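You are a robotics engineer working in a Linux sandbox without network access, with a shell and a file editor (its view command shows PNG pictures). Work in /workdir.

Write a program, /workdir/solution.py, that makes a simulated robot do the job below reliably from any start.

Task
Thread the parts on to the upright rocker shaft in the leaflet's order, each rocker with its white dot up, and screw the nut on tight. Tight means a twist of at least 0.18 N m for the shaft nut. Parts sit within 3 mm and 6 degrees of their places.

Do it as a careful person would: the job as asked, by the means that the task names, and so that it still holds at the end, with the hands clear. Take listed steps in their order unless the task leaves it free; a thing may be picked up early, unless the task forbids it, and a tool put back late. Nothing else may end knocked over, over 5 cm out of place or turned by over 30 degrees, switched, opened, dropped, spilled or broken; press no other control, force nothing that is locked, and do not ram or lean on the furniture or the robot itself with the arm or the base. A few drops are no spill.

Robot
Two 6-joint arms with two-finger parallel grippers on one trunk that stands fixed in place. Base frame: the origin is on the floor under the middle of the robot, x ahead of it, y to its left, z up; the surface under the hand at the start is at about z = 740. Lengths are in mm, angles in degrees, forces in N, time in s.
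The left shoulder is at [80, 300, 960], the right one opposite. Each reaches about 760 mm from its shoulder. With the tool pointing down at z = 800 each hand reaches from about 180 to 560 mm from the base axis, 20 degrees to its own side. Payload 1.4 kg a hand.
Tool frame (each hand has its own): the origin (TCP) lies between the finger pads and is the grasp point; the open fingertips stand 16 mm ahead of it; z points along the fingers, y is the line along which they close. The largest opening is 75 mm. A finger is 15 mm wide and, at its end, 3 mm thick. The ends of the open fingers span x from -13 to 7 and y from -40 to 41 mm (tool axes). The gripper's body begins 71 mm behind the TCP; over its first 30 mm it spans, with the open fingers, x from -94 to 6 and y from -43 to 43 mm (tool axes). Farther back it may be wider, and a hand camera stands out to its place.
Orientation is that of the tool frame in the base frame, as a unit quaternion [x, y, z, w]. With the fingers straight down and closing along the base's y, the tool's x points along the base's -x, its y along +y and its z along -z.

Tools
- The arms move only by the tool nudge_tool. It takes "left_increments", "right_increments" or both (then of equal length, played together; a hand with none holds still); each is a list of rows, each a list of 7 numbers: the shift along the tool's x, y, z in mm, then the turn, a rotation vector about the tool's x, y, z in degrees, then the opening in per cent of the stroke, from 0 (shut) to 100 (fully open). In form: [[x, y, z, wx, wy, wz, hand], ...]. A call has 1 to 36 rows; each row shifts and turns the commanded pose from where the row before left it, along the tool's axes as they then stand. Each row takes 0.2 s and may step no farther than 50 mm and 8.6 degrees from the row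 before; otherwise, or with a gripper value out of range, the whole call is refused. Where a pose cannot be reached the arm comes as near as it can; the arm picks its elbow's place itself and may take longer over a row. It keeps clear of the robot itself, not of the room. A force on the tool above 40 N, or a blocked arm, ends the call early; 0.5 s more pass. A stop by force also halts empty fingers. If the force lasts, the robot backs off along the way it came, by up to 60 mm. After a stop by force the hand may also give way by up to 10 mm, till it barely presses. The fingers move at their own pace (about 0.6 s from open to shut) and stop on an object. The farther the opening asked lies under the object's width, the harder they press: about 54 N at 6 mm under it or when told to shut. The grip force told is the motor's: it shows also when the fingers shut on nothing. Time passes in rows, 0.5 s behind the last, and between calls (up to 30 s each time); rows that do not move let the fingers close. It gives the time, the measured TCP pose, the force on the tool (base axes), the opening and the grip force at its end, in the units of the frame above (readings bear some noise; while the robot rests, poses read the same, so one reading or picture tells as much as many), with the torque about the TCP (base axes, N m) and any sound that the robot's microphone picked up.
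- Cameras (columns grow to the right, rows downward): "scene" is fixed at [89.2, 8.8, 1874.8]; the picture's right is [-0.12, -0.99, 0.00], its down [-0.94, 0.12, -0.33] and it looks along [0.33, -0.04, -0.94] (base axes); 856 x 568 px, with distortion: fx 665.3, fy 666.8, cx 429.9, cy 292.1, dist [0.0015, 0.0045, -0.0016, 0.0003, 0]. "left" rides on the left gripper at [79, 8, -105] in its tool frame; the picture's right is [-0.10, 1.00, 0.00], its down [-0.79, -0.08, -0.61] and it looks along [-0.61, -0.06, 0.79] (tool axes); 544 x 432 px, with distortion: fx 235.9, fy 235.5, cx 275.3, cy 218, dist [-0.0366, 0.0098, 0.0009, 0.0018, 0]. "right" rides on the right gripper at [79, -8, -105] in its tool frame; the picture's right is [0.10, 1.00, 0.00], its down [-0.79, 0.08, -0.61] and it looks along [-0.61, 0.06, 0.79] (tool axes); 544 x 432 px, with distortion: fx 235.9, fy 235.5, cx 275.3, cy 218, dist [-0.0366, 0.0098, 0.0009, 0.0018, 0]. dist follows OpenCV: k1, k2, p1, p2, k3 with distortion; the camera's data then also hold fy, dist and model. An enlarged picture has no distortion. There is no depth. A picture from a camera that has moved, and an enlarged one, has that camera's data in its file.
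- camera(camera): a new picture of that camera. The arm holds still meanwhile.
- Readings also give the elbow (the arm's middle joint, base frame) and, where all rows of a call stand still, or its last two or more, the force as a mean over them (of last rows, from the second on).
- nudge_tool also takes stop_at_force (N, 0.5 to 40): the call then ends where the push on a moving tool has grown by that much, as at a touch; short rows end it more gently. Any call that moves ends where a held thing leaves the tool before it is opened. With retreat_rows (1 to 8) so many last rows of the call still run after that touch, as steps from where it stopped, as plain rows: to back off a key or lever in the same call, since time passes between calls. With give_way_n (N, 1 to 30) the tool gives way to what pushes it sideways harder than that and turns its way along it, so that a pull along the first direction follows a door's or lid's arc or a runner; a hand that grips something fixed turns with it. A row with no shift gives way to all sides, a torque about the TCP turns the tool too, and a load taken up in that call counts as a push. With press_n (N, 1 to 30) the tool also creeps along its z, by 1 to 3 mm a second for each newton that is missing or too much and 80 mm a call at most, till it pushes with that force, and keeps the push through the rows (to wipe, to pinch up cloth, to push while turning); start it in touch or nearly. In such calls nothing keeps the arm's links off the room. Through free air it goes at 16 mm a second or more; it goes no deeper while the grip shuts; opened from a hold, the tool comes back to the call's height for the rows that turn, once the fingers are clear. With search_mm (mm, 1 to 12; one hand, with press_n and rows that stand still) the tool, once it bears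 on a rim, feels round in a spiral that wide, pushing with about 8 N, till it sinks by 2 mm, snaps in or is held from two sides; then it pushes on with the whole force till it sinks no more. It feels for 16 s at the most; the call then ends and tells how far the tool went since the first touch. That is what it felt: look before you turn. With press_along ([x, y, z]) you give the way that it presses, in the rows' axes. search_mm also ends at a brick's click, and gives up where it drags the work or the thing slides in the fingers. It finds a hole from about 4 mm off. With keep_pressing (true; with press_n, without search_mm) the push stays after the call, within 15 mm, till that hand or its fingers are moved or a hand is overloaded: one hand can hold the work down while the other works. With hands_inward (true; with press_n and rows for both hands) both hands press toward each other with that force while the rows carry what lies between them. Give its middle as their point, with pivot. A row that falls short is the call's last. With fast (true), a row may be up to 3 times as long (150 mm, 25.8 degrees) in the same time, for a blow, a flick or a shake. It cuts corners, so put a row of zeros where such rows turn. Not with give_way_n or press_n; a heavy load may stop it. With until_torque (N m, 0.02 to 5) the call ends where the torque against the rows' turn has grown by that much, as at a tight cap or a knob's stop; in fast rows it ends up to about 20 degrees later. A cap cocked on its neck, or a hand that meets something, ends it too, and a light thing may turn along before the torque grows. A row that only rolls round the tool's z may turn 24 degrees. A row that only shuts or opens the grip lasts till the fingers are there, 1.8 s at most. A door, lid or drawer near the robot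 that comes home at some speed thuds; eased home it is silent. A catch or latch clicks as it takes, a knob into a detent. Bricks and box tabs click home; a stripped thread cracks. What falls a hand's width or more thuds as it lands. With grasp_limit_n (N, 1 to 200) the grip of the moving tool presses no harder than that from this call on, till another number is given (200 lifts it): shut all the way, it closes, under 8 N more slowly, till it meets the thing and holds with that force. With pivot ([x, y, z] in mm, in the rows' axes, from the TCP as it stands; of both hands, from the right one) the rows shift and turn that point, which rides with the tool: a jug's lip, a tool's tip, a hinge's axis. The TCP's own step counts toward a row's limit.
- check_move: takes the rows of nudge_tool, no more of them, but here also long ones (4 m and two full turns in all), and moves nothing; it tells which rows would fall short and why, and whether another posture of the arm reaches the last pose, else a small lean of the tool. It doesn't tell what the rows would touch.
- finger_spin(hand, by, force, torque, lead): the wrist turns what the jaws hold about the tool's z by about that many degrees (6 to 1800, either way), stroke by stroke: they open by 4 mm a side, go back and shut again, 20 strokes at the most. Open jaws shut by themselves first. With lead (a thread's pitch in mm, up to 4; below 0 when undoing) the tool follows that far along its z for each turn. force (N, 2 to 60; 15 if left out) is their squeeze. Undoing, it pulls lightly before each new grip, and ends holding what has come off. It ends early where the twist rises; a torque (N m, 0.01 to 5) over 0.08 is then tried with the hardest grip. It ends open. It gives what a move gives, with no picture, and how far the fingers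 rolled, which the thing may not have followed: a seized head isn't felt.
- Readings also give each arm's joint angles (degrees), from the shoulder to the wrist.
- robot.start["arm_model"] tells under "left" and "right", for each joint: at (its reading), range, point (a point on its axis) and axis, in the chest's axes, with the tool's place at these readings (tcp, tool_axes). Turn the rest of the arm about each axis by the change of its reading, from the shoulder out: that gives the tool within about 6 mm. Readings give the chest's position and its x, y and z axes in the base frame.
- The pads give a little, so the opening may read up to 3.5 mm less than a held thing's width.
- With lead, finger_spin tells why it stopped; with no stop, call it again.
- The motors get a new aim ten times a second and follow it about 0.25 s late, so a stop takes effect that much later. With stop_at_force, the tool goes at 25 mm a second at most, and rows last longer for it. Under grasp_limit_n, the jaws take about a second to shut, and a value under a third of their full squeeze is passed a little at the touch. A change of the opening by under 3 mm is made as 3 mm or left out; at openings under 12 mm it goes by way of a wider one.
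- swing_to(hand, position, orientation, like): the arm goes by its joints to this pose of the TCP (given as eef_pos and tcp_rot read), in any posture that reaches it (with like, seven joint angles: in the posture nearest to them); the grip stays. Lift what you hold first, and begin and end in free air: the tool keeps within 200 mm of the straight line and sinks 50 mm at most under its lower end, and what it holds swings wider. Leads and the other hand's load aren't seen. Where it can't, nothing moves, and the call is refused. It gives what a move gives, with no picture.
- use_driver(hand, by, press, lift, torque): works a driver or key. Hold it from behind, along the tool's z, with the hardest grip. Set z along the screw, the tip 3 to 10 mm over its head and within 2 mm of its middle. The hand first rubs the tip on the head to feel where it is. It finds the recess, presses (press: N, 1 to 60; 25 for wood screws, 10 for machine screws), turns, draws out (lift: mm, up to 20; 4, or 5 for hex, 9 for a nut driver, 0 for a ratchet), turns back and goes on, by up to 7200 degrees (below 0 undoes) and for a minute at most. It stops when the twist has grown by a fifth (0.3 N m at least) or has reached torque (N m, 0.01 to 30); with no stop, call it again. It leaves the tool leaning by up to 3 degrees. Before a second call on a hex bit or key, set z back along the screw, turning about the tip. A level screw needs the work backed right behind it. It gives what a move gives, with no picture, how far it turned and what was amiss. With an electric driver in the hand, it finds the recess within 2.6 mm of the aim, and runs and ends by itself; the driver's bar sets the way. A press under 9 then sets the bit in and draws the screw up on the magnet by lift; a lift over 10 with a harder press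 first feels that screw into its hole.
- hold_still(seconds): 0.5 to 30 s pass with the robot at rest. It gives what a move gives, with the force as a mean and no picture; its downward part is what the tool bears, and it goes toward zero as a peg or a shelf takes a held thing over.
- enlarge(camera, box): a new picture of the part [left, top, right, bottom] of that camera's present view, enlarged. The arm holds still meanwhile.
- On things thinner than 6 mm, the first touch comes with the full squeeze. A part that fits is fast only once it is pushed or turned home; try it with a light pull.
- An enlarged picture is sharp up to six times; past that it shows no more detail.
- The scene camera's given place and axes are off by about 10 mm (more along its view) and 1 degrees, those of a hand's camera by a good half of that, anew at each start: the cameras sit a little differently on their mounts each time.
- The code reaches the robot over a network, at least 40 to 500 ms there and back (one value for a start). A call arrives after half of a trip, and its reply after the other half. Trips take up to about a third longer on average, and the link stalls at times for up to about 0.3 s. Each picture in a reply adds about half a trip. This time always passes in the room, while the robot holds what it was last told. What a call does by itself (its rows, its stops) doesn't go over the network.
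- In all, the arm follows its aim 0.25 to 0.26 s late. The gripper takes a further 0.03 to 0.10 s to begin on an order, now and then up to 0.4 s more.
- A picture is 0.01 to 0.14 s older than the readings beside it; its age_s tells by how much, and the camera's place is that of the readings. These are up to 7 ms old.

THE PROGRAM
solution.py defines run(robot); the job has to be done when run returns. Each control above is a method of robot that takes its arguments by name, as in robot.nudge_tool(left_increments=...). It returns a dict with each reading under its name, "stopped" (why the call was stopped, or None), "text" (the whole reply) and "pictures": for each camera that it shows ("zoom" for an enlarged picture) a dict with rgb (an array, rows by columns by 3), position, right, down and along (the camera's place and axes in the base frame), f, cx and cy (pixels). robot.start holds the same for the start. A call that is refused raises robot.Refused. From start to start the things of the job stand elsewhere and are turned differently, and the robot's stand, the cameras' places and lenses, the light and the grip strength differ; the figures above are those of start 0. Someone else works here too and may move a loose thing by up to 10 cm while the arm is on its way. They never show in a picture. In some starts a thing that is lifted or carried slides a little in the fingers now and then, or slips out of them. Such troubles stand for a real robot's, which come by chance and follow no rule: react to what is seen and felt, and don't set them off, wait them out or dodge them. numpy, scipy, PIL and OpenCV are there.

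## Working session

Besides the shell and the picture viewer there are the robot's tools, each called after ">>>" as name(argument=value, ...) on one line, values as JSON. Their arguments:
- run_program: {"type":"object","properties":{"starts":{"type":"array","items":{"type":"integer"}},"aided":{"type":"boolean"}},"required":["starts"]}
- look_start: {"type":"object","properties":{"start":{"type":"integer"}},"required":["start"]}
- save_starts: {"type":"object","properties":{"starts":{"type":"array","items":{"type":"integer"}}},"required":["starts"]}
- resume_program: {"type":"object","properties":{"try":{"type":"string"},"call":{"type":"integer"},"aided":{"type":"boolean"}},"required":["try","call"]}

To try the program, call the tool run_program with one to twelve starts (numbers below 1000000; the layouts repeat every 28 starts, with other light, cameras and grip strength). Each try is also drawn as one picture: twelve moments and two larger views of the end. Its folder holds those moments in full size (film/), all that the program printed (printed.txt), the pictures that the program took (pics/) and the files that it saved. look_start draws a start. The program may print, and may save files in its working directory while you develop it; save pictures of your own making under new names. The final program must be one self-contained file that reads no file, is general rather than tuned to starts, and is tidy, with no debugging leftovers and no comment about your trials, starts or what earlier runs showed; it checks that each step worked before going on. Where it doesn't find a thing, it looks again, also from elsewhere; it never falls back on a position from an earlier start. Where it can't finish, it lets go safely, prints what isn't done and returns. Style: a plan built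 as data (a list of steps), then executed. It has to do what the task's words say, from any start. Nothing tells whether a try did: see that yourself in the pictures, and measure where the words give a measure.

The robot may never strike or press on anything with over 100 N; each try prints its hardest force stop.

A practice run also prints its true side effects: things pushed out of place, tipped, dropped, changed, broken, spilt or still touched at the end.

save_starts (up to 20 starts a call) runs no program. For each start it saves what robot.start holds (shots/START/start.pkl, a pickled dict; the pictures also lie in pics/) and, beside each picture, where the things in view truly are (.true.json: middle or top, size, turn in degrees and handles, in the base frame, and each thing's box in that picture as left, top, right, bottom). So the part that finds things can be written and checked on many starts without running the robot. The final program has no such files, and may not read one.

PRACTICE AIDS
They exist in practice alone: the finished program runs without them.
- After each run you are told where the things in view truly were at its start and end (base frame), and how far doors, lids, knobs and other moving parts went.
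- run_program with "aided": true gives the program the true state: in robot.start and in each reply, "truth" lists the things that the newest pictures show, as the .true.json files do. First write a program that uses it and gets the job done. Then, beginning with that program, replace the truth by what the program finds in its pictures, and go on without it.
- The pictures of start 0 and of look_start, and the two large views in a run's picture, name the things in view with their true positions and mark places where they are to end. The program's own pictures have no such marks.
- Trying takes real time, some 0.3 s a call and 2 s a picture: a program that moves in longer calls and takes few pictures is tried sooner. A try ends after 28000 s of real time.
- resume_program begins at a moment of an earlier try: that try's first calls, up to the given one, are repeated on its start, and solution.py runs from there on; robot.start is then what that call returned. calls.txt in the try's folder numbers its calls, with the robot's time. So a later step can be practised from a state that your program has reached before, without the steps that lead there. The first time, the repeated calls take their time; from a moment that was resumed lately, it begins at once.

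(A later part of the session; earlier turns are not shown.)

```bash
cd /workdir; ls; cat lg.sh; wc -l src/*.py
```

```text
C2.pkl
W.pkl
__pycache__
base0.py
build.sh
dbg.py
dbg2.py
dev.py
ed.py
exp.py
exp_nut.py
exp_thread.py
fr.pkl
kin0.py
kin_12.pkl
kin_14.pkl
kin_2.pkl
kinres.pkl
lg.sh
lib0.py
meas.py
meas2.py
mk.py
mont.py
o1.txt
o2.txt
pics
resume.sh
runs
shots
solution.py
src
src_v1
src_v2
start0
t1.py
t10.py
t11.py
t12.py
t13.py
t14.py
t15.py
t16.py
t17.py
t18.py
t19.py
t2.py
t20.py
t21.py
t22.py
t23.py
t24.py
t25.py
t26.py
t27.py
t3.py
t30.py
t31.py
t4.py
t40.py
t41.py
t42.py
t43.py
t44.py
t45.py
t46.py
t5.py
t6.py
t7.py
t8.py
t9.py
tune.py
view
#!/bin/bash
# compact log: lg.sh RUN from to   (call numbers)
python3 - "$@" <<'PY'
import sys,re,glob
d=glob.glob(f'/workdir/runs/{sys.argv[1]}*')[0]; a,b=(int(x) for x in sys.argv[2:4]); only=len(sys.argv)>4; n=0; out=[]
for l in open(d+'/log.txt'):
    l=l.rstrip(); m=re.match(r'(\d+) ',l)
    if m: n=int(m[1])
    if not a<=n<=b: continue
    if m and (' enlarge ' in l or ' camera ' in l): continue
    l=re.sub(r'\[\s+','[',re.sub(r'\s+',' ',l)).replace(' heard=None','').replace(' stop=None','').replace(' {}','').replace("'grasp_limit_n': ",'N').replace('array','')
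    l=re.sub(r' pos\[[^]]*\]','',l).replace(', ',' ').replace('. ',' ').replace('.]',']')
    if l.startswith(' >'):
        if not only: out[-1]+=l
    elif not(only and m and 'stop=' not in l and 'heard' not in l): out.append(l[:200] if not only else f'{n} '+l[:170])
print('\n'.join(out))
PY
   87 src/a_geom.py
  160 src/b_shapes.py
  180 src/c_fit.py
   67 src/d_reach.py
   94 src/e_room.py
  294 src/f_arm.py
   93 src/g_chart.py
  100 src/h_kinds.py
  152 src/i_bench.py
  213 src/j_plan.py
  470 src/k_job.py
 1910 total
```

```bash
cd /workdir; ls -d tries/* 2>/dev/null | tail -20; ls -d */ | head -50
```

```text
__pycache__/
pics/
runs/
shots/
src/
src_v1/
src_v2/
start0/
view/
```

```bash
cd /workdir; cat src/a_geom.py src/b_shapes.py src/c_fit.py
```

```text
import functools
import itertools
from collections import namedtuple

import cv2
import numpy as np
from scipy import ndimage
from scipy.sparse.csgraph import dijkstra
from scipy.spatial import ConvexHull, cKDTree
from scipy.spatial.transform import Rotation

UP = np.array([0.0, 0.0, 1.0])


# ---------------------------------------------------------------- poses

def turn(vector):
    """Rotation matrix of a rotation vector in degrees."""
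    return cv2.Rodrigues(np.radians(np.asarray(vector, float)))[0]


def turn_vector(matrix):
    return Rotation.from_matrix(matrix[:3, :3]).as_rotvec(degrees=True)


def pose(place=(0, 0, 0), axes=np.eye(3)):
    result = np.eye(4)
    result[:3, :3], result[:3, 3] = axes, place
    return result


def level(place, yaw=0.0):
    return pose(place, turn([0, 0, yaw]))


def inverse(frame):
    return pose(-frame[:3, :3].T @ frame[:3, 3], frame[:3, :3].T)


def carry(frame, points):
    return np.asarray(points, float) @ frame[:3, :3].T + frame[:3, 3]


def moved(frame, shift=(0, 0, 0), spin=(0, 0, 0)):
    """The frame shifted, and turned about its own origin, both in the outer axes."""
    return pose(frame[:3, 3] + shift, turn(spin) @ frame[:3, :3])


def swung(frame, centre, spin):
    """The frame turned about a centre."""
    return pose(centre, turn(spin)) @ pose(-centre) @ frame


def difference(frame, origin):
    """The shift and turn that take the origin to the frame."""
    return np.r_[frame[:3, 3] - origin[:3, 3], turn_vector(frame @ inverse(origin))]


def spread(*deviations):
    return np.diag(np.maximum(deviations, 1e-2) ** 2)


def turned_spread(yaw, *deviations):
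    """A spread along level axes that are turned by this yaw."""
    axes = np.kron(np.eye(2), turn(UP * yaw))
    return axes @ spread(*deviations) @ axes.T


def yaw_of(frame):
    return np.degrees(np.arctan2(frame[1, 0], frame[0, 0]))


def tilt_of(frame):
    return np.degrees(np.arccos(np.clip(frame[2, 2], -1, 1)))


def wrap(angle):
    return (angle + 180.0) % 360.0 - 180.0


def unit(vectors):
    return vectors / (np.linalg.norm(vectors, axis=-1, keepdims=True) + 1e-12)


def norm(vectors):
    return np.linalg.norm(vectors, axis=-1)


# ---------------------------------------------------------------- shapes

def line_points(a, b, pitch):
    count = max(1, int(round(norm(b - a) / pitch)))
    share = (np.arange(count)[:, None] + 0.5) / count
    return a + share * (b - a), np.tile(unit(b - a), (count, 1))


def ring_points(radius, height, pitch):
    angle = np.linspace(0, 2 * np.pi, max(10, int(2 * np.pi * radius / pitch)), endpoint=False)
    c, s = np.cos(angle), np.sin(angle)
    return np.c_[radius * c, radius * s, np.full_like(c, height)], np.c_[-s, c, 0 * c]


class Turned:
    """A solid of revolution about its z; outer and inner are lists of (radius, height)."""

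    def __init__(self, outer, inner=None, frame=np.eye(4), rims=None):
        self.outer = np.array(outer, float)
        self.inner = None if inner is None else np.array(inner, float)
        self.frame = frame
        self.rims = list(outer) + list(inner or []) if rims is None else rims

    def edges(self, eye, pitch):
        found = [ring_points(r, h, pitch) for r, h in self.rims]
        away, bearing = np.hypot(eye[0], eye[1]), np.arctan2(eye[1], eye[0])
        for (r0, h0), (r1, h1) in zip(self.outer, self.outer[1:]):
            cosine = (r0 + (r1 - r0) / (h1 - h0) * (eye[2] - h0)) / (away + 1e-9)
            if abs(cosine) < 1 and h1 - h0 > 1.5:
                for angle in bearing + np.arccos(cosine) * np.array([1, -1]):
                    c, s = np.cos(angle), np.sin(angle)
                    found.append(line_points(np.array([r0 * c, r0 * s, h0]), np.array([r1 * c, r1 * s, h1]), pitch))
        return found

    def holds(self, points):
        radius, height = np.hypot(points[..., 0], points[..., 1]), points[..., 2]
        inside = (height > self.outer[0, 1] + 0.05) & (height < self.outer[-1, 1] - 0.05)
        inside &= radius < np.interp(height, self.outer[:, 1], self.outer[:, 0]) - 0.1
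        if self.inner is not None:
            inside &= radius > np.interp(height, self.inner[:, 1], self.inner[:, 0]) + 0.1
        return inside


class Block:
    """The convex hull of some corners."""

    def __init__(self, corners, frame=np.eye(4), drawn=True):
        self.corners, self.frame = np.array(corners, float), frame
        hull = ConvexHull(self.corners)
        self.planes = np.unique(hull.equations.round(5), axis=0)
        self.creases = [self.corners[np.delete(hull.simplices[i], k)]
                        for i, others in enumerate(hull.neighbors) for k, j in enumerate(others)
                        if drawn and i < j and hull.equations[i, :3] @ hull.equations[j, :3] < 0.95]

    def edges(self, eye, pitch):
        return [line_points(a, b, pitch) for a, b in self.creases if norm(b - a) > 2.5]

    def holds(self, points):
        return (points @ self.planes[:, :3].T + self.planes[:, 3]).max(-1) < -0.05


class Spot:
    """A painted circle in its xy plane."""

    def __init__(self, radius, frame):
        self.radius, self.frame = radius, frame

    def edges(self, eye, pitch):
        return [ring_points(self.radius, 0.0, pitch)]

    def holds(self, points):
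        return np.zeros(points.shape[:-1], bool)


def prism(outline, low, high, **options):
    return Block([(x, y, z) for x, y in outline for z in (low, high)], **options)


def bevelled(half, bevel, frame):
    """A box with all its edges bevelled."""
    return Block([sign * (np.array(half) - bevel * (1 - np.eye(3)[axis]))
                  for sign in np.array(list(itertools.product((1, -1), repeat=3))) for axis in range(3)], frame)


def bush(radius, height, bevel, lead, rims=None):
    return Turned([(radius - bevel, 0), (radius, bevel), (radius, height - bevel), (radius - bevel, height)],
                  [(7.4 + lead, 0), (7.4, lead), (7.4, height - lead), (7.4 + lead, height)], rims=rims)


def rocker(nose):
    across = pose((-27, 0, 7), turn([-90, 0, 0]))
    return [bush(12.5, 14, 0.5, 1.0, [(12.5, 0.5), (12.5, 13.5), (7.4, 13), (7.4, 1), (8.5, 14), (9.7, 14)]),
            prism([(8, 7.7), (nose + 2.2, 5), (nose + 2.2, -2.1), (8, -7.8)], 2, 12),
            prism([(-8, 8), (-27, 3.6), (-27, -3.6), (-8, -8)], 2, 12),
            Turned([(5.3, 0.55), (5.3, 13.45)], frame=pose((nose, -0.5, 0))),
            Spot(3.6, pose((12 + nose * 0.22, 0.4, 12.05))),
            Turned([(6.1, -5.4), (6.1, 5.4)], frame=across),
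            Turned([(4.9, 5.4), (4.9, 10)], frame=across, rims=[(4.9, 10)]),
            Turned([(2.8, -12.4), (2.8, 13.3)], frame=across)]


def pedestal():
    holes = [Spot(3.35, pose((x, y, 9), turn([90, 0, 0]))) for x in (-18, 18) for y in (-23.9, -32.1)]
    return [bush(13.6, 18, 0.6, 1.0, [(13.6, 0.6), (13, 18), (13.6, 17.4), (7.4, 1), (7.4, 17), (8.4, 18)]),
            prism([(9, -10), (12, -24), (-12, -24), (-9, -10)], 0, 18),
            bevelled((24, 4, 9), 1.0, pose((0, -28, 9)))] + holes


def spring():
    return [Turned([(10.65, 0.4), (10.65, 19.5)], [(7.5, 0.4), (7.5, 19.5)])]


def collar():
    return [Turned([(12.9, 0.2), (12.9, 7.8)], [(7.5, 0.2), (7.5, 7.8)])]


def nut():
    return [Turned([(10.25, 0), (10.25, 4), (14.3, 4.05), (14.3, 12.7), (13.6, 14)], [(5.4, 0), (5.4, 13.5)],
                   rims=[(10.25, 0), (14.3, 4.05), (13.6, 14), (5.4, 13.5), (5.4, 0)])]


SEAT, SHOULDER, THREAD_START, TIP = 30.0, 213.7, 224.5, 230.7


def plate():
    bolts = [Turned([(5.8, 10.3), (5.8, 15.7), (2.8, 15.8), (2.8, 18.5)], frame=pose((x, y, 0)),
                    rims=[(5.8, 10.3), (5.8, 15.7), (2.8, 18.5)]) for x in (-38.9, 38.9) for y in (-28.9, 28.9)]
    slab = Block([(x * (49.8 - inset), y * (39.8 - inset), z) for x in (1, -1) for y in (1, -1)
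                  for inset, z in ((0, 0.5), (0, 7.5), (2.5, 10.3))])
    return [slab, Turned([(16.85, 10.3), (16.85, 23.5)]), Turned([(11.7, 23.5), (11.7, 29.6)])] + bolts


def shaft(start=SEAT):
    return [Turned([(6.92, start), (6.92, SHOULDER), (4.7, SHOULDER + 2.4), (4.7, TIP - 2.5), (3.7, TIP)],
                   rims=[(6.92, SHOULDER), (3.7, TIP)])]


def placed(shape, frame):
    """The solids of a shape as (solid, frame) pairs."""
    return [(solid, frame @ solid.frame) for solid in shape]


def outline(solids, eye, pitch, screens=()):
    """Points and tangents on those edges of the solids that can be seen from the eye."""
    points, tangents = [], []
    for solid, frame in solids:
        for p, t in solid.edges(carry(inverse(frame), eye), pitch):
            points.append(carry(frame, p))
            tangents.append(t @ frame[:3, :3].T)
    points, tangents = np.vstack(points), np.vstack(tangents)
    steps = np.r_[0.4, 0.8, 1.4, 2.2, 3.2, np.arange(4.5, 30, 2), np.arange(32, 90, 5)]
    for solid, frame in list(solids) + list(screens):
        back = inverse(frame)
        start = carry(back, points)
        way = unit(carry(back, eye) - start)
        seen = ~solid.holds(start[:, None] + steps[:, None] * way[:, None]).any(1)
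        points, tangents = points[seen], tangents[seen]
    return points, tangents


# ---------------------------------------------------------------- fitting shapes to pictures

Fit = namedtuple("Fit", "frame quality doubt")     # quality: the share of the outline that lies on edges


class Picture:
    """A picture without distortion, and the pose of its camera."""

    def __init__(self, shot, frame=None):
        self.rgb = np.ascontiguousarray(shot["rgb"])
        self.f, self.middle = shot["f"], np.array([shot["cx"], shot["cy"]], float)
        if shot.get("dist") is not None:
            given = np.array([[self.f, 0, shot["cx"]], [0, shot.get("fy", self.f), shot["cy"]], [0, 0, 1]])
            square = given.copy()
            square[1, 1] = self.f
            maps = cv2.initUndistortRectifyMap(given, np.array(shot["dist"], float), None, square,
                                               self.rgb.shape[1::-1], cv2.CV_32FC1)
            self.rgb = cv2.remap(self.rgb, *maps, cv2.INTER_CUBIC, borderMode=cv2.BORDER_REPLICATE)
        self.frame = camera_pose(shot) if frame is None else frame
        self.size = np.array(self.rgb.shape[1::-1])
        self.hidden = np.zeros(self.rgb.shape[:2], np.uint8)
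        self._slopes = {}

    def project(self, points):
        local = carry(inverse(self.frame), points)
        return self.f * local[..., :2] / np.maximum(local[..., 2:], 1.0) + self.middle

    def shows(self, pixels, border=2):
        cells = np.clip(pixels, 0, self.size - 1).astype(int)
        inside = ((pixels >= border) & (pixels <= self.size - 1 - border)).all(-1)
        return inside & (self.hidden[cells[..., 1], cells[..., 0]] == 0)

    def hide(self, corners):
        """Leaves out what lies behind the convex hull of these corners."""
        pixels = np.clip(self.project(corners), -20000, 20000).astype(np.int32)
        cv2.fillConvexPoly(self.hidden, cv2.convexHull(pixels), 1)

    def scale(self, point):
        """Pixels to the millimetre at a point."""
        return self.f / max(carry(inverse(self.frame), point)[2], 20.0)

    def normals(self, points, tangents):
        pixels = self.project(points)
        along = unit(self.project(points + 0.1 * tangents) - pixels)
        return pixels, np.c_[-along[:, 1], along[:, 0]]

    def slopes(self, blur, shrink=1):
        """The colour structure tensor (xx, xy, yy), relative to the local brightness."""
        if (blur, shrink) not in self._slopes:
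            image = cv2.GaussianBlur(self.rgb.astype(np.float32), (0, 0), blur * shrink)[::shrink, ::shrink]
            light = cv2.GaussianBlur(image.mean(2), (0, 0), 6)[..., None] + 15
            gx, gy = (cv2.Scharr(image, -1, dx, 1 - dx) / (32 * light) for dx in (1, 0))
            self._slopes[blur, shrink] = np.dstack([(gx * gx).sum(2), (gx * gy).sum(2), (gy * gy).sum(2)])
        return self._slopes[blur, shrink]

    def grain(self, blur, shrink=1):
        """Edge directions as doubled angles, of length one where an edge is distinct."""
        xx, xy, yy = self.slopes(blur, shrink).transpose(2, 0, 1)
        floor = 3 * np.median(xx + yy) + 0.012 ** 2
        return np.dstack([xx - yy, 2 * xy]) / (xx + yy + floor)[..., None]


def camera_pose(shot):
    axes = np.array([shot["right"], shot["down"], shot["along"]], float).T
    return pose(shot["position"], Rotation.from_matrix(axes).as_matrix())


def sample(image, pixels):
    flat = pixels.reshape(-1, 1, 2).astype(np.float32)
    parts = [cv2.remap(image, flat[i:i + 30000], None, cv2.INTER_LINEAR) for i in range(0, len(flat), 30000)]
    return np.concatenate(parts).reshape(pixels.shape[:-1] + image.shape[2:])


def doubled(normals):
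    return np.c_[normals[:, 0] ** 2 - normals[:, 1] ** 2, 2 * normals[:, 0] * normals[:, 1]].astype(np.float32)


def search(picture, solids, guesses, reach, screens=(), detail=2.0, pitch=1.5, keep=1):
    """Slides each guessed pose up to reach mm across the picture; gives the best (score, pose) pairs."""
    eye = picture.frame[:3, 3]
    scale = picture.scale(guesses[0][:3, 3])
    shrink = max(1, int(round(scale / detail)))
    span = int(np.ceil(reach * scale / shrink))
    field = picture.grain(0.8, shrink) * (picture.hidden[::shrink, ::shrink, None] == 0)
    field = np.pad(field, ((2 * span + 1,) * 2,) * 2 + ((0, 0),))
    limit = np.array(field.shape[1::-1]) - 2 * span - 1
    results, known = [], {}
    for guess in guesses:
        key = tuple((carry(inverse(guess), eye) / norm(eye - guess[:3, 3]) * 6).round())
        if key not in known:
            known[key] = outline(solids, carry(inverse(guess), eye), pitch,
                                 [(s, inverse(guess) @ f) for s, f in screens])
        points, tangents = known[key]
        pixels, normals = picture.normals(carry(guess, points), tangents @ guess[:3, :3].T)
        corners = np.round(pixels / shrink).astype(int) + span + 1
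        usable = ((corners >= 0) & (corners <= limit)).all(1)
        total = np.zeros((2 * span + 1,) * 2, np.float32)
        for (u, v), weight in zip(corners[usable], doubled(normals)[usable]):
            total += field[v:v + 2 * span + 1, u:u + 2 * span + 1] @ weight
        v, u = np.unravel_index(total.argmax(), total.shape)
        shift = np.array([u - span, v - span, 0]) * shrink / picture.scale(guess[:3, 3])
        count = max(picture.shows(pixels).sum(), 0.5 * len(points), 1)
        results.append((total.max() / count, moved(guess, picture.frame[:3, :3] @ shift)))
    return sorted(results, key=lambda result: -result[0])[:keep]


def nearest_edges(picture, pixels, normals, reach):
    """For each pixel the offset along its normal to the likeliest edge, and how distinct that is."""
    offsets = np.arange(-reach - 0.5, reach + 0.6, 0.5)
    tensor = sample(picture.slopes(0.8), pixels[:, None] + offsets[:, None] * normals[:, None])
    nx, ny = normals[:, :1], normals[:, 1:]
    across = np.maximum(tensor[..., 0] * nx * nx + 2 * tensor[..., 1] * nx * ny + tensor[..., 2] * ny * ny, 0)
    whole = tensor[..., 0] + tensor[..., 2]
    strength = np.sqrt(across)
    distinct = np.clip(2 * across - whole, 0, None) / (whole + 0.03 ** 2)
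    peak = (strength[:, 1:-1] >= strength[:, :-2]) & (strength[:, 1:-1] > strength[:, 2:])
    merit = peak * distinct[:, 1:-1] * strength[:, 1:-1] ** 0.3 * np.exp(-(offsets[1:-1] / reach) ** 2 * 1.5)
    best, rows = merit.argmax(1) + 1, np.arange(len(pixels))
    window = np.clip(best[:, None] + np.arange(-2, 3), 0, len(offsets) - 1)
    mass = np.clip(strength[rows[:, None], window] - 0.6 * strength[rows, best, None], 0, None) + 1e-9
    return (mass * offsets[window]).sum(1) / mass.sum(1), distinct[rows, best] * (merit.max(1) > 0)


def least_doubt(picture, frame):
    """What one picture leaves open however sharp it is; that is most along the line of sight."""
    sight = 0.008 * np.r_[frame[:3, 3] - picture.frame[:3, 3], 0, 0, 0]
    return spread(0.25, 0.25, 0.25, 0.3, 0.3, 0.3) + np.outer(sight, sight)


def refine(pictures, solids, start, doubt, screens=(), prior=None, pitch=1.0, reaches=(5, 4, 3, 2.5, 2, 2, 2)):
    """Draws a pose on to the edges in the pictures; doubt is the prior's covariance (3 shifts, 3 turns)."""
    frame, prior = start, start if prior is None else prior
    stiffness = np.linalg.inv(doubt)
    for number, reach in enumerate(reaches):
        if number in (0, 3):
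            seen = [outline(solids, carry(inverse(frame), p.frame[:3, 3]), pitch,
                            [(s, inverse(frame) @ f) for s, f in screens]) for p in pictures]
        matrix = stiffness.copy()
        pull = stiffness @ difference(prior, frame)
        hits = count = 0
        for picture, (points, tangents) in zip(pictures, seen):
            points = carry(frame, points)
            pixels, normals = picture.normals(points, tangents @ frame[:3, :3].T)
            inside = picture.shows(pixels, reach + 1)
            if not inside.any():
                continue
            points, pixels, normals = points[inside], pixels[inside], normals[inside]
            offset, distinct = nearest_edges(picture, pixels, normals, reach)
            local = carry(inverse(picture.frame), points)
            rate = np.c_[normals, -(normals * local[:, :2]).sum(1) / local[:, 2]] * picture.f / local[:, 2:]
            rate = rate @ picture.frame[:3, :3].T
            rate = np.c_[rate, np.radians(np.cross(points - frame[:3, 3], rate))]
            weight = distinct / (1 + (offset / (0.4 * reach)) ** 2) / 2.0 ** 2
            known = (rate.T * weight) @ rate
            soften = np.linalg.inv(np.eye(6) + known @ least_doubt(picture, frame))
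            matrix += soften @ known
            pull += soften @ (rate.T * weight) @ offset
            hits += (np.minimum(2 * distinct, 1) * (np.abs(offset) < 1.3)).sum()
            count += len(offset)
        step = np.linalg.solve(matrix, pull)
        frame = moved(frame, step[:3], step[3:])
    return Fit(frame, hits / max(count, 30), np.linalg.inv(matrix))


def surprise(frame, expected, doubt):
    change = difference(frame, expected)
    return change @ np.linalg.solve(doubt, change)


def locate(picture, solids, prior, doubt, screens=(), tries=24, pitch=1.0):
    """The best fit of a thing that is expected near the prior pose."""
    draws = np.random.default_rng(0).multivariate_normal(np.zeros(6), doubt, tries)
    draws[0] = 0
    view = unit(prior[:3, 3] - picture.frame[:3, 3])
    guesses = [moved(prior, view * (draw[:3] @ view), draw[3:]) for draw in draws]
    reach = 2 + 3 * np.sqrt(np.linalg.eigvalsh(doubt[:3, :3]).max())
    starts = [frame for _, frame in search(picture, solids, guesses, reach, screens, pitch=1.5 * pitch, keep=3)]
    return max((refine([picture], solids, start, doubt, screens, prior, pitch) for start in [prior, *starts]),
               key=lambda fit: fit.quality - 0.008 * min(surprise(fit.frame, prior, doubt), 12))
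```

```bash
cd /workdir; cat src/d_reach.py src/e_room.py src/g_chart.py src/h_kinds.py
```

```text
# ---------------------------------------------------------------- reach

SIDES = {"left": 1, "right": -1}
UPPER_ARM, FOREARM, WRIST_DROP = 264.0, 252.3, 74.0
WRIST = np.array([-43.9, 0.0, -166.2])
PAD = np.array([1.2, 0.0, 12.0])
JOINT_LOW = np.array([-140, -80, 32, -82, 12, -112])
JOINT_HIGH = np.array([140, 110, 165, 82, 168, 112])


def foot_of(side):
    """Where an arm's first axis meets the height of the shoulders."""
    return np.array([60.0, 300.0 * side, 960.0])


def hand_pose(place, heading, lean):
    """Poses of a hand whose fingers point down and, by the lean, out along the heading."""
    place = np.asarray(place, float)
    heading, lean, _ = np.broadcast_arrays(np.radians(heading), np.radians(lean), place[..., 0])
    ahead = np.stack([np.cos(heading), np.sin(heading), 0 * heading], -1)
    c, s = np.cos(lean)[..., None], np.sin(lean)[..., None]
    result = np.tile(np.eye(4), heading.shape + (1, 1))
    result[..., :3, 0], result[..., :3, 1] = -c * ahead - s * UP, np.cross(UP, ahead)
    result[..., :3, 2], result[..., :3, 3] = s * ahead - c * UP, place
    return result


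def grip_pose(point, heading, lean):
    """Poses of a hand that has a point between the ends of its fingers."""
    poses = hand_pose(point, heading, lean)
    poses[..., :3, 3] -= poses[..., :3, :3] @ PAD
    return poses


def posture(side, poses):
    """For tool poses: the six joint angles, and a point on and the direction of each joint's axis."""
    x, z = poses[..., :3, 0], poses[..., :3, 2]
    foot = foot_of(side) + 0 * z
    wrist = poses[..., :3, 3] + poses[..., :3, :3] @ WRIST
    out = unit((wrist - foot) * [1, 1, 0])
    across = np.cross(UP, out)
    tilt_axis = unit(np.cross(z, across))
    knuckle, shoulder = wrist + WRIST_DROP * np.cross(tilt_axis, across), foot + 20 * out

    def dot(a, b):
        return (a * b).sum(-1)

    def slope(vector):
        return np.arctan2(vector[..., 2], dot(vector, out))

    span = norm(knuckle - shoulder)
    upper, lower = (np.arccos(np.clip((a * a + span ** 2 - b * b) / (2 * a * span), -1, 1))
                    for a, b in ((UPPER_ARM, FOREARM), (FOREARM, UPPER_ARM)))
    rise, fall = slope(knuckle - shoulder) + upper, slope(knuckle - shoulder) - lower
    elbow = shoulder + UPPER_ARM * (np.cos(rise)[..., None] * out + np.sin(rise)[..., None] * UP)
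    angles = np.degrees(np.stack([-side * np.arctan2(out[..., 1], out[..., 0]), -rise, rise - fall,
                                  fall - slope(tilt_axis), side * np.arcsin(dot(z, across)),
                                  side * np.arctan2(dot(x, np.cross(z, tilt_axis)), -dot(x, tilt_axis))], -1))
    return (angles + [0, 90, 13.75, 76.2, 90, 0], np.stack([foot, shoulder, elbow, knuckle, wrist, wrist], -2),
            np.stack([UP + 0 * z, across, across, across, tilt_axis, z], -2))


def freedom(angles):
    """Degrees left to the nearest end of a joint's working range."""
    return np.minimum(angles - JOINT_LOW, JOINT_HIGH - angles).min(-1)


# ---------------------------------------------------------------- keeping clear

TABLE, LINK_RADIUS, WRIST_MOTOR = 740.0, 48.0, 60.0
FINGER_EDGE = np.array([[5.6, 25.7, -56], [5.2, 7.6, -11.7], [5.2, 2.6, 16], [4.5, 0.1, 15.5], [-5.7, 0, 15.6],
                        [-18.6, 0.1, 1.3], [-48.6, 2.1, -32.1]])


def box(low, high):
    return Block(list(itertools.product(*zip(low, high))), drawn=False)


@functools.lru_cache(None)
def fingers(opening):
    tip = [(5.2, 0, 16), (5.2, 2.6, 16), (-5.7, 0, 16), (-5.7, 2.6, 16)]
    waist = [(x, y, -11.7) for x in (5.2, -30.5) for y in (0, 7.6)]
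    root = [(x, y, -58) for x in (5.6, -90) for y in (0, 25.7)]
    return [Block((np.array(corners) + [0, opening / 2, 0]) * [1, sign, 1], drawn=False)
            for sign in (1, -1) for corners in (tip + waist, waist + root)]


PALM = box((-94, -43, -101), (6, 43, -58))
CAMERA = box((6, -22, -120), (93, 22, -90))
HAND_BODY = [PALM, CAMERA, box((-78, -34, -200), (-10, 34, -100))]
TRUNK = box((-300, -460, 0), (168, 460, 885))


def gap_to(block, points):
    return (points @ block.planes[:, :3].T + block.planes[:, 3]).max(-1)


class Room:
    """What the hands keep clear of: the bench top, balls (x, y, z, radius) and blocks."""

    def __init__(self, balls, blocks, top):
        self.balls, self.blocks, self.top = np.vstack(balls), blocks, top
        self.tree = cKDTree(self.balls[:, :3])

    def inland(self, poses):
        """How far from the edge of the bench these poses are."""
        return self.top[cell_of(poses[..., :3, 3])]

    def gap(self, balls):
        return (norm(balls[:, None, :3] - self.balls[:, :3]) - balls[:, 3:] - self.balls[:, 3]).min()

    def clearance(self, side, poses, opening, load=()):
        """For each pose of the hand the least gap between the arm, with its load, and the room."""
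        _, joints, axes = posture(side, poses)
        elbow, knuckle, wrist = np.split(joints[:, 2:5], 3, 1)
        motor = wrist + WRIST_MOTOR * axes[:, 4:5]
        forearm = elbow + np.linspace(0, 1, 7)[:, None] * (knuckle - elbow)
        links = np.concatenate([forearm, wrist, motor, (knuckle + motor) / 2], 1)
        distance, nearest = self.tree.query(links)
        gaps = [(distance - self.balls[nearest, 3]).min(1) - LINK_RADIUS]
        gaps += [gap_to(block, links).min(1) - LINK_RADIUS for block in self.blocks]
        middles = poses[:, :3, 3] - 75 * poses[:, :3, 2]
        pairs = cKDTree(middles).sparse_distance_matrix(self.tree, 165, output_type="ndarray")
        which, balls = pairs["i"], self.balls[pairs["j"]]
        local = np.einsum("ni,nij->nj", balls[:, :3] - poses[which, :3, 3], poses[which, :3, :3])
        for hulls, allowance in ((fingers(round(opening)), 14), (HAND_BODY + list(load), 0)):
            for hull in hulls:
                corners = np.einsum("nij,mj->nmi", poses[:, :3, :3], hull.corners) + poses[:, None, :3, 3]
                gaps += [gap_to(block, corners).min(1) for block in self.blocks]
                gaps.append(corners[..., 2].min(1) - TABLE + allowance)
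                np.minimum.at(gaps[0], which, gap_to(hull, local) - balls[:, 3])
        return np.min(gaps, 0)


def to_polar(side, frame):
    """A pose as distance, bearing and height from the arm's foot, and heading, lean and roll from that bearing."""
    x, y, z = frame[:3, 3] - foot_of(side)
    bearing = np.degrees(np.arctan2(y, x))
    heading, pitch, roll = Rotation.from_matrix(frame[:3, :3] * [-1, 1, -1]).as_euler("ZYX", degrees=True)
    return np.array([np.hypot(x, y), bearing, z, wrap(heading - bearing), -pitch, roll])


def from_polar(side, values):
    distance, bearing, z, heading, lean, roll = np.atleast_2d(values).T
    result = np.tile(np.eye(4), (len(z), 1, 1))
    result[:, :3, 3] = foot_of(side) + np.c_[distance * np.cos(np.radians(bearing)),
                                             distance * np.sin(np.radians(bearing)), z]
    axes = Rotation.from_euler("ZYX", np.c_[heading + bearing, -lean, roll], degrees=True).as_matrix()
    result[:, :3, :3] = axes * [-1, 1, -1]
    return result


def sweep(side, stops, pitch):
    """Poses along a way through polar stops, so close that no part of the hand goes much over pitch mm."""
    values = [np.array(stops[:1])]
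    for a, b in zip(stops, stops[1:]):
        length = norm((b - a) * [1, np.radians(max(a[0], b[0])), 1, 3.5, 3.5, 3.5])
        values.append(np.linspace(a, b, int(length / pitch) + 2)[1:])
    return from_polar(side, np.vstack(values))


# ---------------------------------------------------------------- the bench from above

CELL = 2.0
CELLS = np.stack(np.broadcast_arrays(*np.mgrid[60:960:CELL, -900:560:CELL], TABLE + 8), -1)


def cell_of(points):
    cells = np.round((np.asarray(points)[..., :2] - CELLS[0, 0, :2]) / CELL).astype(int)
    return tuple(np.moveaxis(np.clip(cells, 0, np.array(CELLS.shape[:2]) - 1), -1, 0))


def tones(rgb):
    """Redness, yellowness and brightness, on scales where wood varies by less than one."""
    red, green, blue = np.moveaxis(np.log(rgb.astype(np.float32) + 10), -1, 0)
    return np.stack([(red - green) / 0.095, (green - blue) / 0.13, (red + green + blue) / 1.5], -1)


def largest(mask):
    labels, _ = ndimage.label(mask)
    return labels == np.bincount(labels[mask], minlength=2).argmax()


def depth(mask):
    return ndimage.distance_transform_edt(mask) * CELL


def filled(cells):
    """A mask of the convex hull of some cells."""
    hull = cv2.convexHull(np.stack(cells[::-1], -1).astype(np.int32))
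    return cv2.fillConvexPoly(np.zeros(CELLS.shape[:2], np.uint8), hull, 1) > 0


def thinned(points, gap):
    kept = []
    while len(points):
        kept.append(points[0])
        points = points[norm(points - points[0]) > gap]
    return np.array(kept).reshape(-1, 3)


class Chart:
    """Where a picture shows bare wood, and where something lies on it."""

    def __init__(self, picture):
        pixels = picture.project(CELLS)
        self.seen = picture.shows(pixels)
        colour = tones(sample(cv2.GaussianBlur(picture.rgb, (0, 0), 0.5), pixels))
        middle = self.seen & (norm((CELLS[..., :2] - [450, -150]) / [200, 350]) < 1)
        warm = colour[middle & (colour[..., 1] > np.percentile(colour[middle][:, 1], 50))]
        wood = largest(self.seen & (norm((colour - np.median(warm, 0)) * [1, 1, 0.7]) < 1.3))
        for _ in range(3):
            weight = cv2.GaussianBlur(wood.astype(np.float32), (0, 0), 10)
            usual = cv2.GaussianBlur(colour * wood[..., None], (0, 0), 10) / (weight[..., None] + 1e-6)
            wood = self.seen & (weight > 0.02) & (norm(colour - usual) < 1)
            wood &= largest(ndimage.binary_dilation(wood, iterations=5))
        labels, _ = ndimage.label(ndimage.binary_opening(wood, iterations=2))
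        self.wood = (labels > 0) & (np.bincount(labels.ravel())[labels] * CELL ** 2 > 450)
        self.top = depth(filled(np.nonzero(self.wood)))     # how far each cell is from the edge
        self.known = np.zeros_like(self.wood)
        self.eye = picture.frame[:3, 3]

    def under(self, points):
        """The cells that these points hide."""
        sight = points - self.eye
        return cell_of(self.eye + sight * (CELLS[0, 0, 2] - self.eye[2]) / np.minimum(sight[..., 2:], -1))

    def account_for(self, corners):
        """Leaves what lies behind the convex hull of these corners out of the lumps and walls."""
        self.known |= filled(self.under(corners))

    def lumps(self, least, most):
        """(place, half width) of the things on the wood whose half width lies in this range; lines don't count."""
        girths = cv2.GaussianBlur(depth(~(self.wood | self.known)), (0, 0), 1)
        peaks = (girths == ndimage.maximum_filter(girths, 11)) & self.seen & (girths >= least) & (girths <= most)
        found = []
        for place, girth in sorted(zip(CELLS[peaks] - 8 * UP, girths[peaks]), key=lambda lump: -lump[1]):
            ring = girths[cell_of(place + ring_points(16 + girth, 0, (16 + girth) * np.pi / 18.1)[0])]
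            if np.minimum(ring[:18], ring[18:]).max() < girth - 1.8 and all(norm(place - p) > 15 for p, _ in found):
                found.append((place, girth))
        return found

    def walls(self):
        """Places along the borders of the large things that stand on the bench."""
        inward = depth(depth(~(self.wood | self.known)) < 24)
        return thinned(CELLS[(self.top > 25) & (inward > 13) & (inward < 16)], 20) - 8 * UP

    def clearings(self):
        """Places with bare wood all round, the widest first."""
        width = depth(self.wood)
        wide = width > 46
        return thinned(CELLS[wide][np.argsort(-width[wide])], 55) - 8 * UP


# ---------------------------------------------------------------- the parts

class Kind:
    """A kind of part.

    height and width are its hub's, and the fingers take it at grip_height. They come from one of its sides (headings
    from its own x; none for a round part). balls cover what juts out. Its paint, at the points named, differs from
    wood in redness and yellowness by amounts within tint. A fit counts from the quality least.
    """

    def __init__(self, name, shape, height, width, grip_height, least, paint, tint, sides=(), balls=(), dot=None):
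        self.name, self.height, self.width, self.grip_height = name, height, width, grip_height
        self.solids, self.least, self.sides, self.dot = placed(shape, np.eye(4)), least, sides, dot
        self.paint, self.tint = np.array(paint, float), np.array(tint, float)
        self.balls = np.array([(0, 0, height / 2, width / 2 + 1), *balls], float)
        lows, highs = self.balls[:, :2] - self.balls[:, 3:], self.balls[:, :2] + self.balls[:, 3:]
        self.corners = box((*lows.min(0), 0), (*highs.max(0), height)).corners

    def balls_at(self, frame):
        return np.c_[carry(frame, self.balls[:, :3]), self.balls[:, 3]]

    def looks_right(self, picture, fit):
        """Whether the paint and the dot agree with a fit. Where glare hides them, a closer fit has to do."""
        wood = tone_at(picture, fit.frame[:3, 3] * [1, 1, 0] + TABLE * UP + ring_points(48, 0, 5)[0])
        paint = tone_at(picture, carry(fit.frame, self.paint))
        if paint[2] - wood[2] > 0.35 and fit.quality > self.least + 0.2:
            return True
        if self.dot and tone_at(picture, carry(fit.frame, self.dot + ring_points(1.5, 0, 1)[0]))[2] < paint[2] + 0.5:
            return False
        tint = (paint - wood)[:2]
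        return ((tint > self.tint[:, 0]) & (tint < self.tint[:, 1])).all()


def tone_at(picture, points):
    return np.median(tones(sample(picture.rgb, picture.project(points))), 0)


def rocker_kind(name, nose, tint):
    paint = [(-14, 3, 12), (-14, -3, 12), (-18, 0, 12), (-17, 3, 12), (-17, -3, 12)]
    balls = [(18, 0, 7, 9), (nose, 0, 7, 8), (-26, 6, 7, 8), (-26, -6, 7, 8)]
    return Kind(name, rocker(nose), 14, 25, 9.5, 0.45, paint, tint, (0, 180), balls, (12 + nose * 0.22, 0.4, 12))


GREY = [(-3.4, 0.2), (-3.2, -0.7)]
INLET = rocker_kind("blue inlet rocker", 32, [(-20, -1.4), (-20, -1.8)])
EXHAUST = rocker_kind("red exhaust rocker", 36, [(0.2, 20), (-4, 0.5)])
PEDESTAL = Kind("pedestal", pedestal(), 18, 27.2, 13.5, 0.40, [(x, y, 18) for x in (-5, 0, 5) for y in (-17, -22)],
                GREY, (90, -90), [(x, -26, 9, 10) for x in (-17, 0, 17)])
SPRING = Kind("spring", spring(), 20, 21.3, 13.5, 0.45, ring_points(9, 19.5, 4)[0], [(-30, -1.8), (-1.4, 9)])
COLLAR = Kind("collar", collar(), 8, 25.8, 7.3, 0.68, ring_points(10.2, 8, 4)[0], GREY)
NUT = Kind("nut", nut(), 14, 28.6, 10.3, 0.42, ring_points(10, 14, 4)[0], [(-3, 3), (1.0, 20)])
KINDS = [INLET, EXHAUST, PEDESTAL, SPRING, COLLAR, NUT]
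ORDER = [INLET, PEDESTAL, EXHAUST, SPRING] * 2 + [INLET, PEDESTAL, EXHAUST, COLLAR]     # as the leaflet has it


class Part:
    def __init__(self, kind, frame):
        self.kind, self.frame = kind, frame

    @property
    def balls(self):
        return self.kind.balls_at(self.frame)

    @property
    def corners(self):
        return carry(self.frame, self.kind.corners)

    @property
    def solids(self):
        return [(solid, self.frame @ frame) for solid, frame in self.kind.solids]


def best_fit(picture, solids, guesses, reach, doubt, screens=(), pitch=1.2):
    """Tries all the guesses roughly, and the likeliest ones closely."""
    fits = []
    for _, rough in search(picture, solids, guesses, reach, screens, 1.0, 2 * pitch, keep=4):
        turned = [moved(rough, spin=UP * angle) for angle in (-4, -2, 0, 2, 4)]
        (_, start), = search(picture, solids, turned, 2.5, screens, 4.0, 1.3 * pitch)
        fits.append(refine([picture], solids, start, doubt, screens, pitch=pitch))
    return max(fits, key=lambda fit: fit.quality)


def identify(picture, place, screens=()):
    """The part that lies near a place on the bench, or None."""
    found = [(0.0, None)]
    for kind in KINDS:
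        guesses = [level(place, yaw) for yaw in (range(0, 360, 10) if kind.sides else [0])]
        fit = best_fit(picture, kind.solids, guesses, 25, spread(20, 20, 0, 0, 0, 20), screens)
        if kind.looks_right(picture, fit):
            merit = (fit.quality - kind.least) * (3 if kind.sides else 1)
            found.append((merit, Part(kind, on_table(fit.frame, picture))))
    return max(found, key=lambda pair: pair[0])[1]


def on_table(frame, picture):
    """The frame moved along the line of sight to the height of the bench, and made level."""
    sight = frame[:3, 3] - picture.frame[:3, 3]
    return level(frame[:3, 3] + sight * (TABLE - frame[2, 3]) / sight[2], yaw_of(frame))
```

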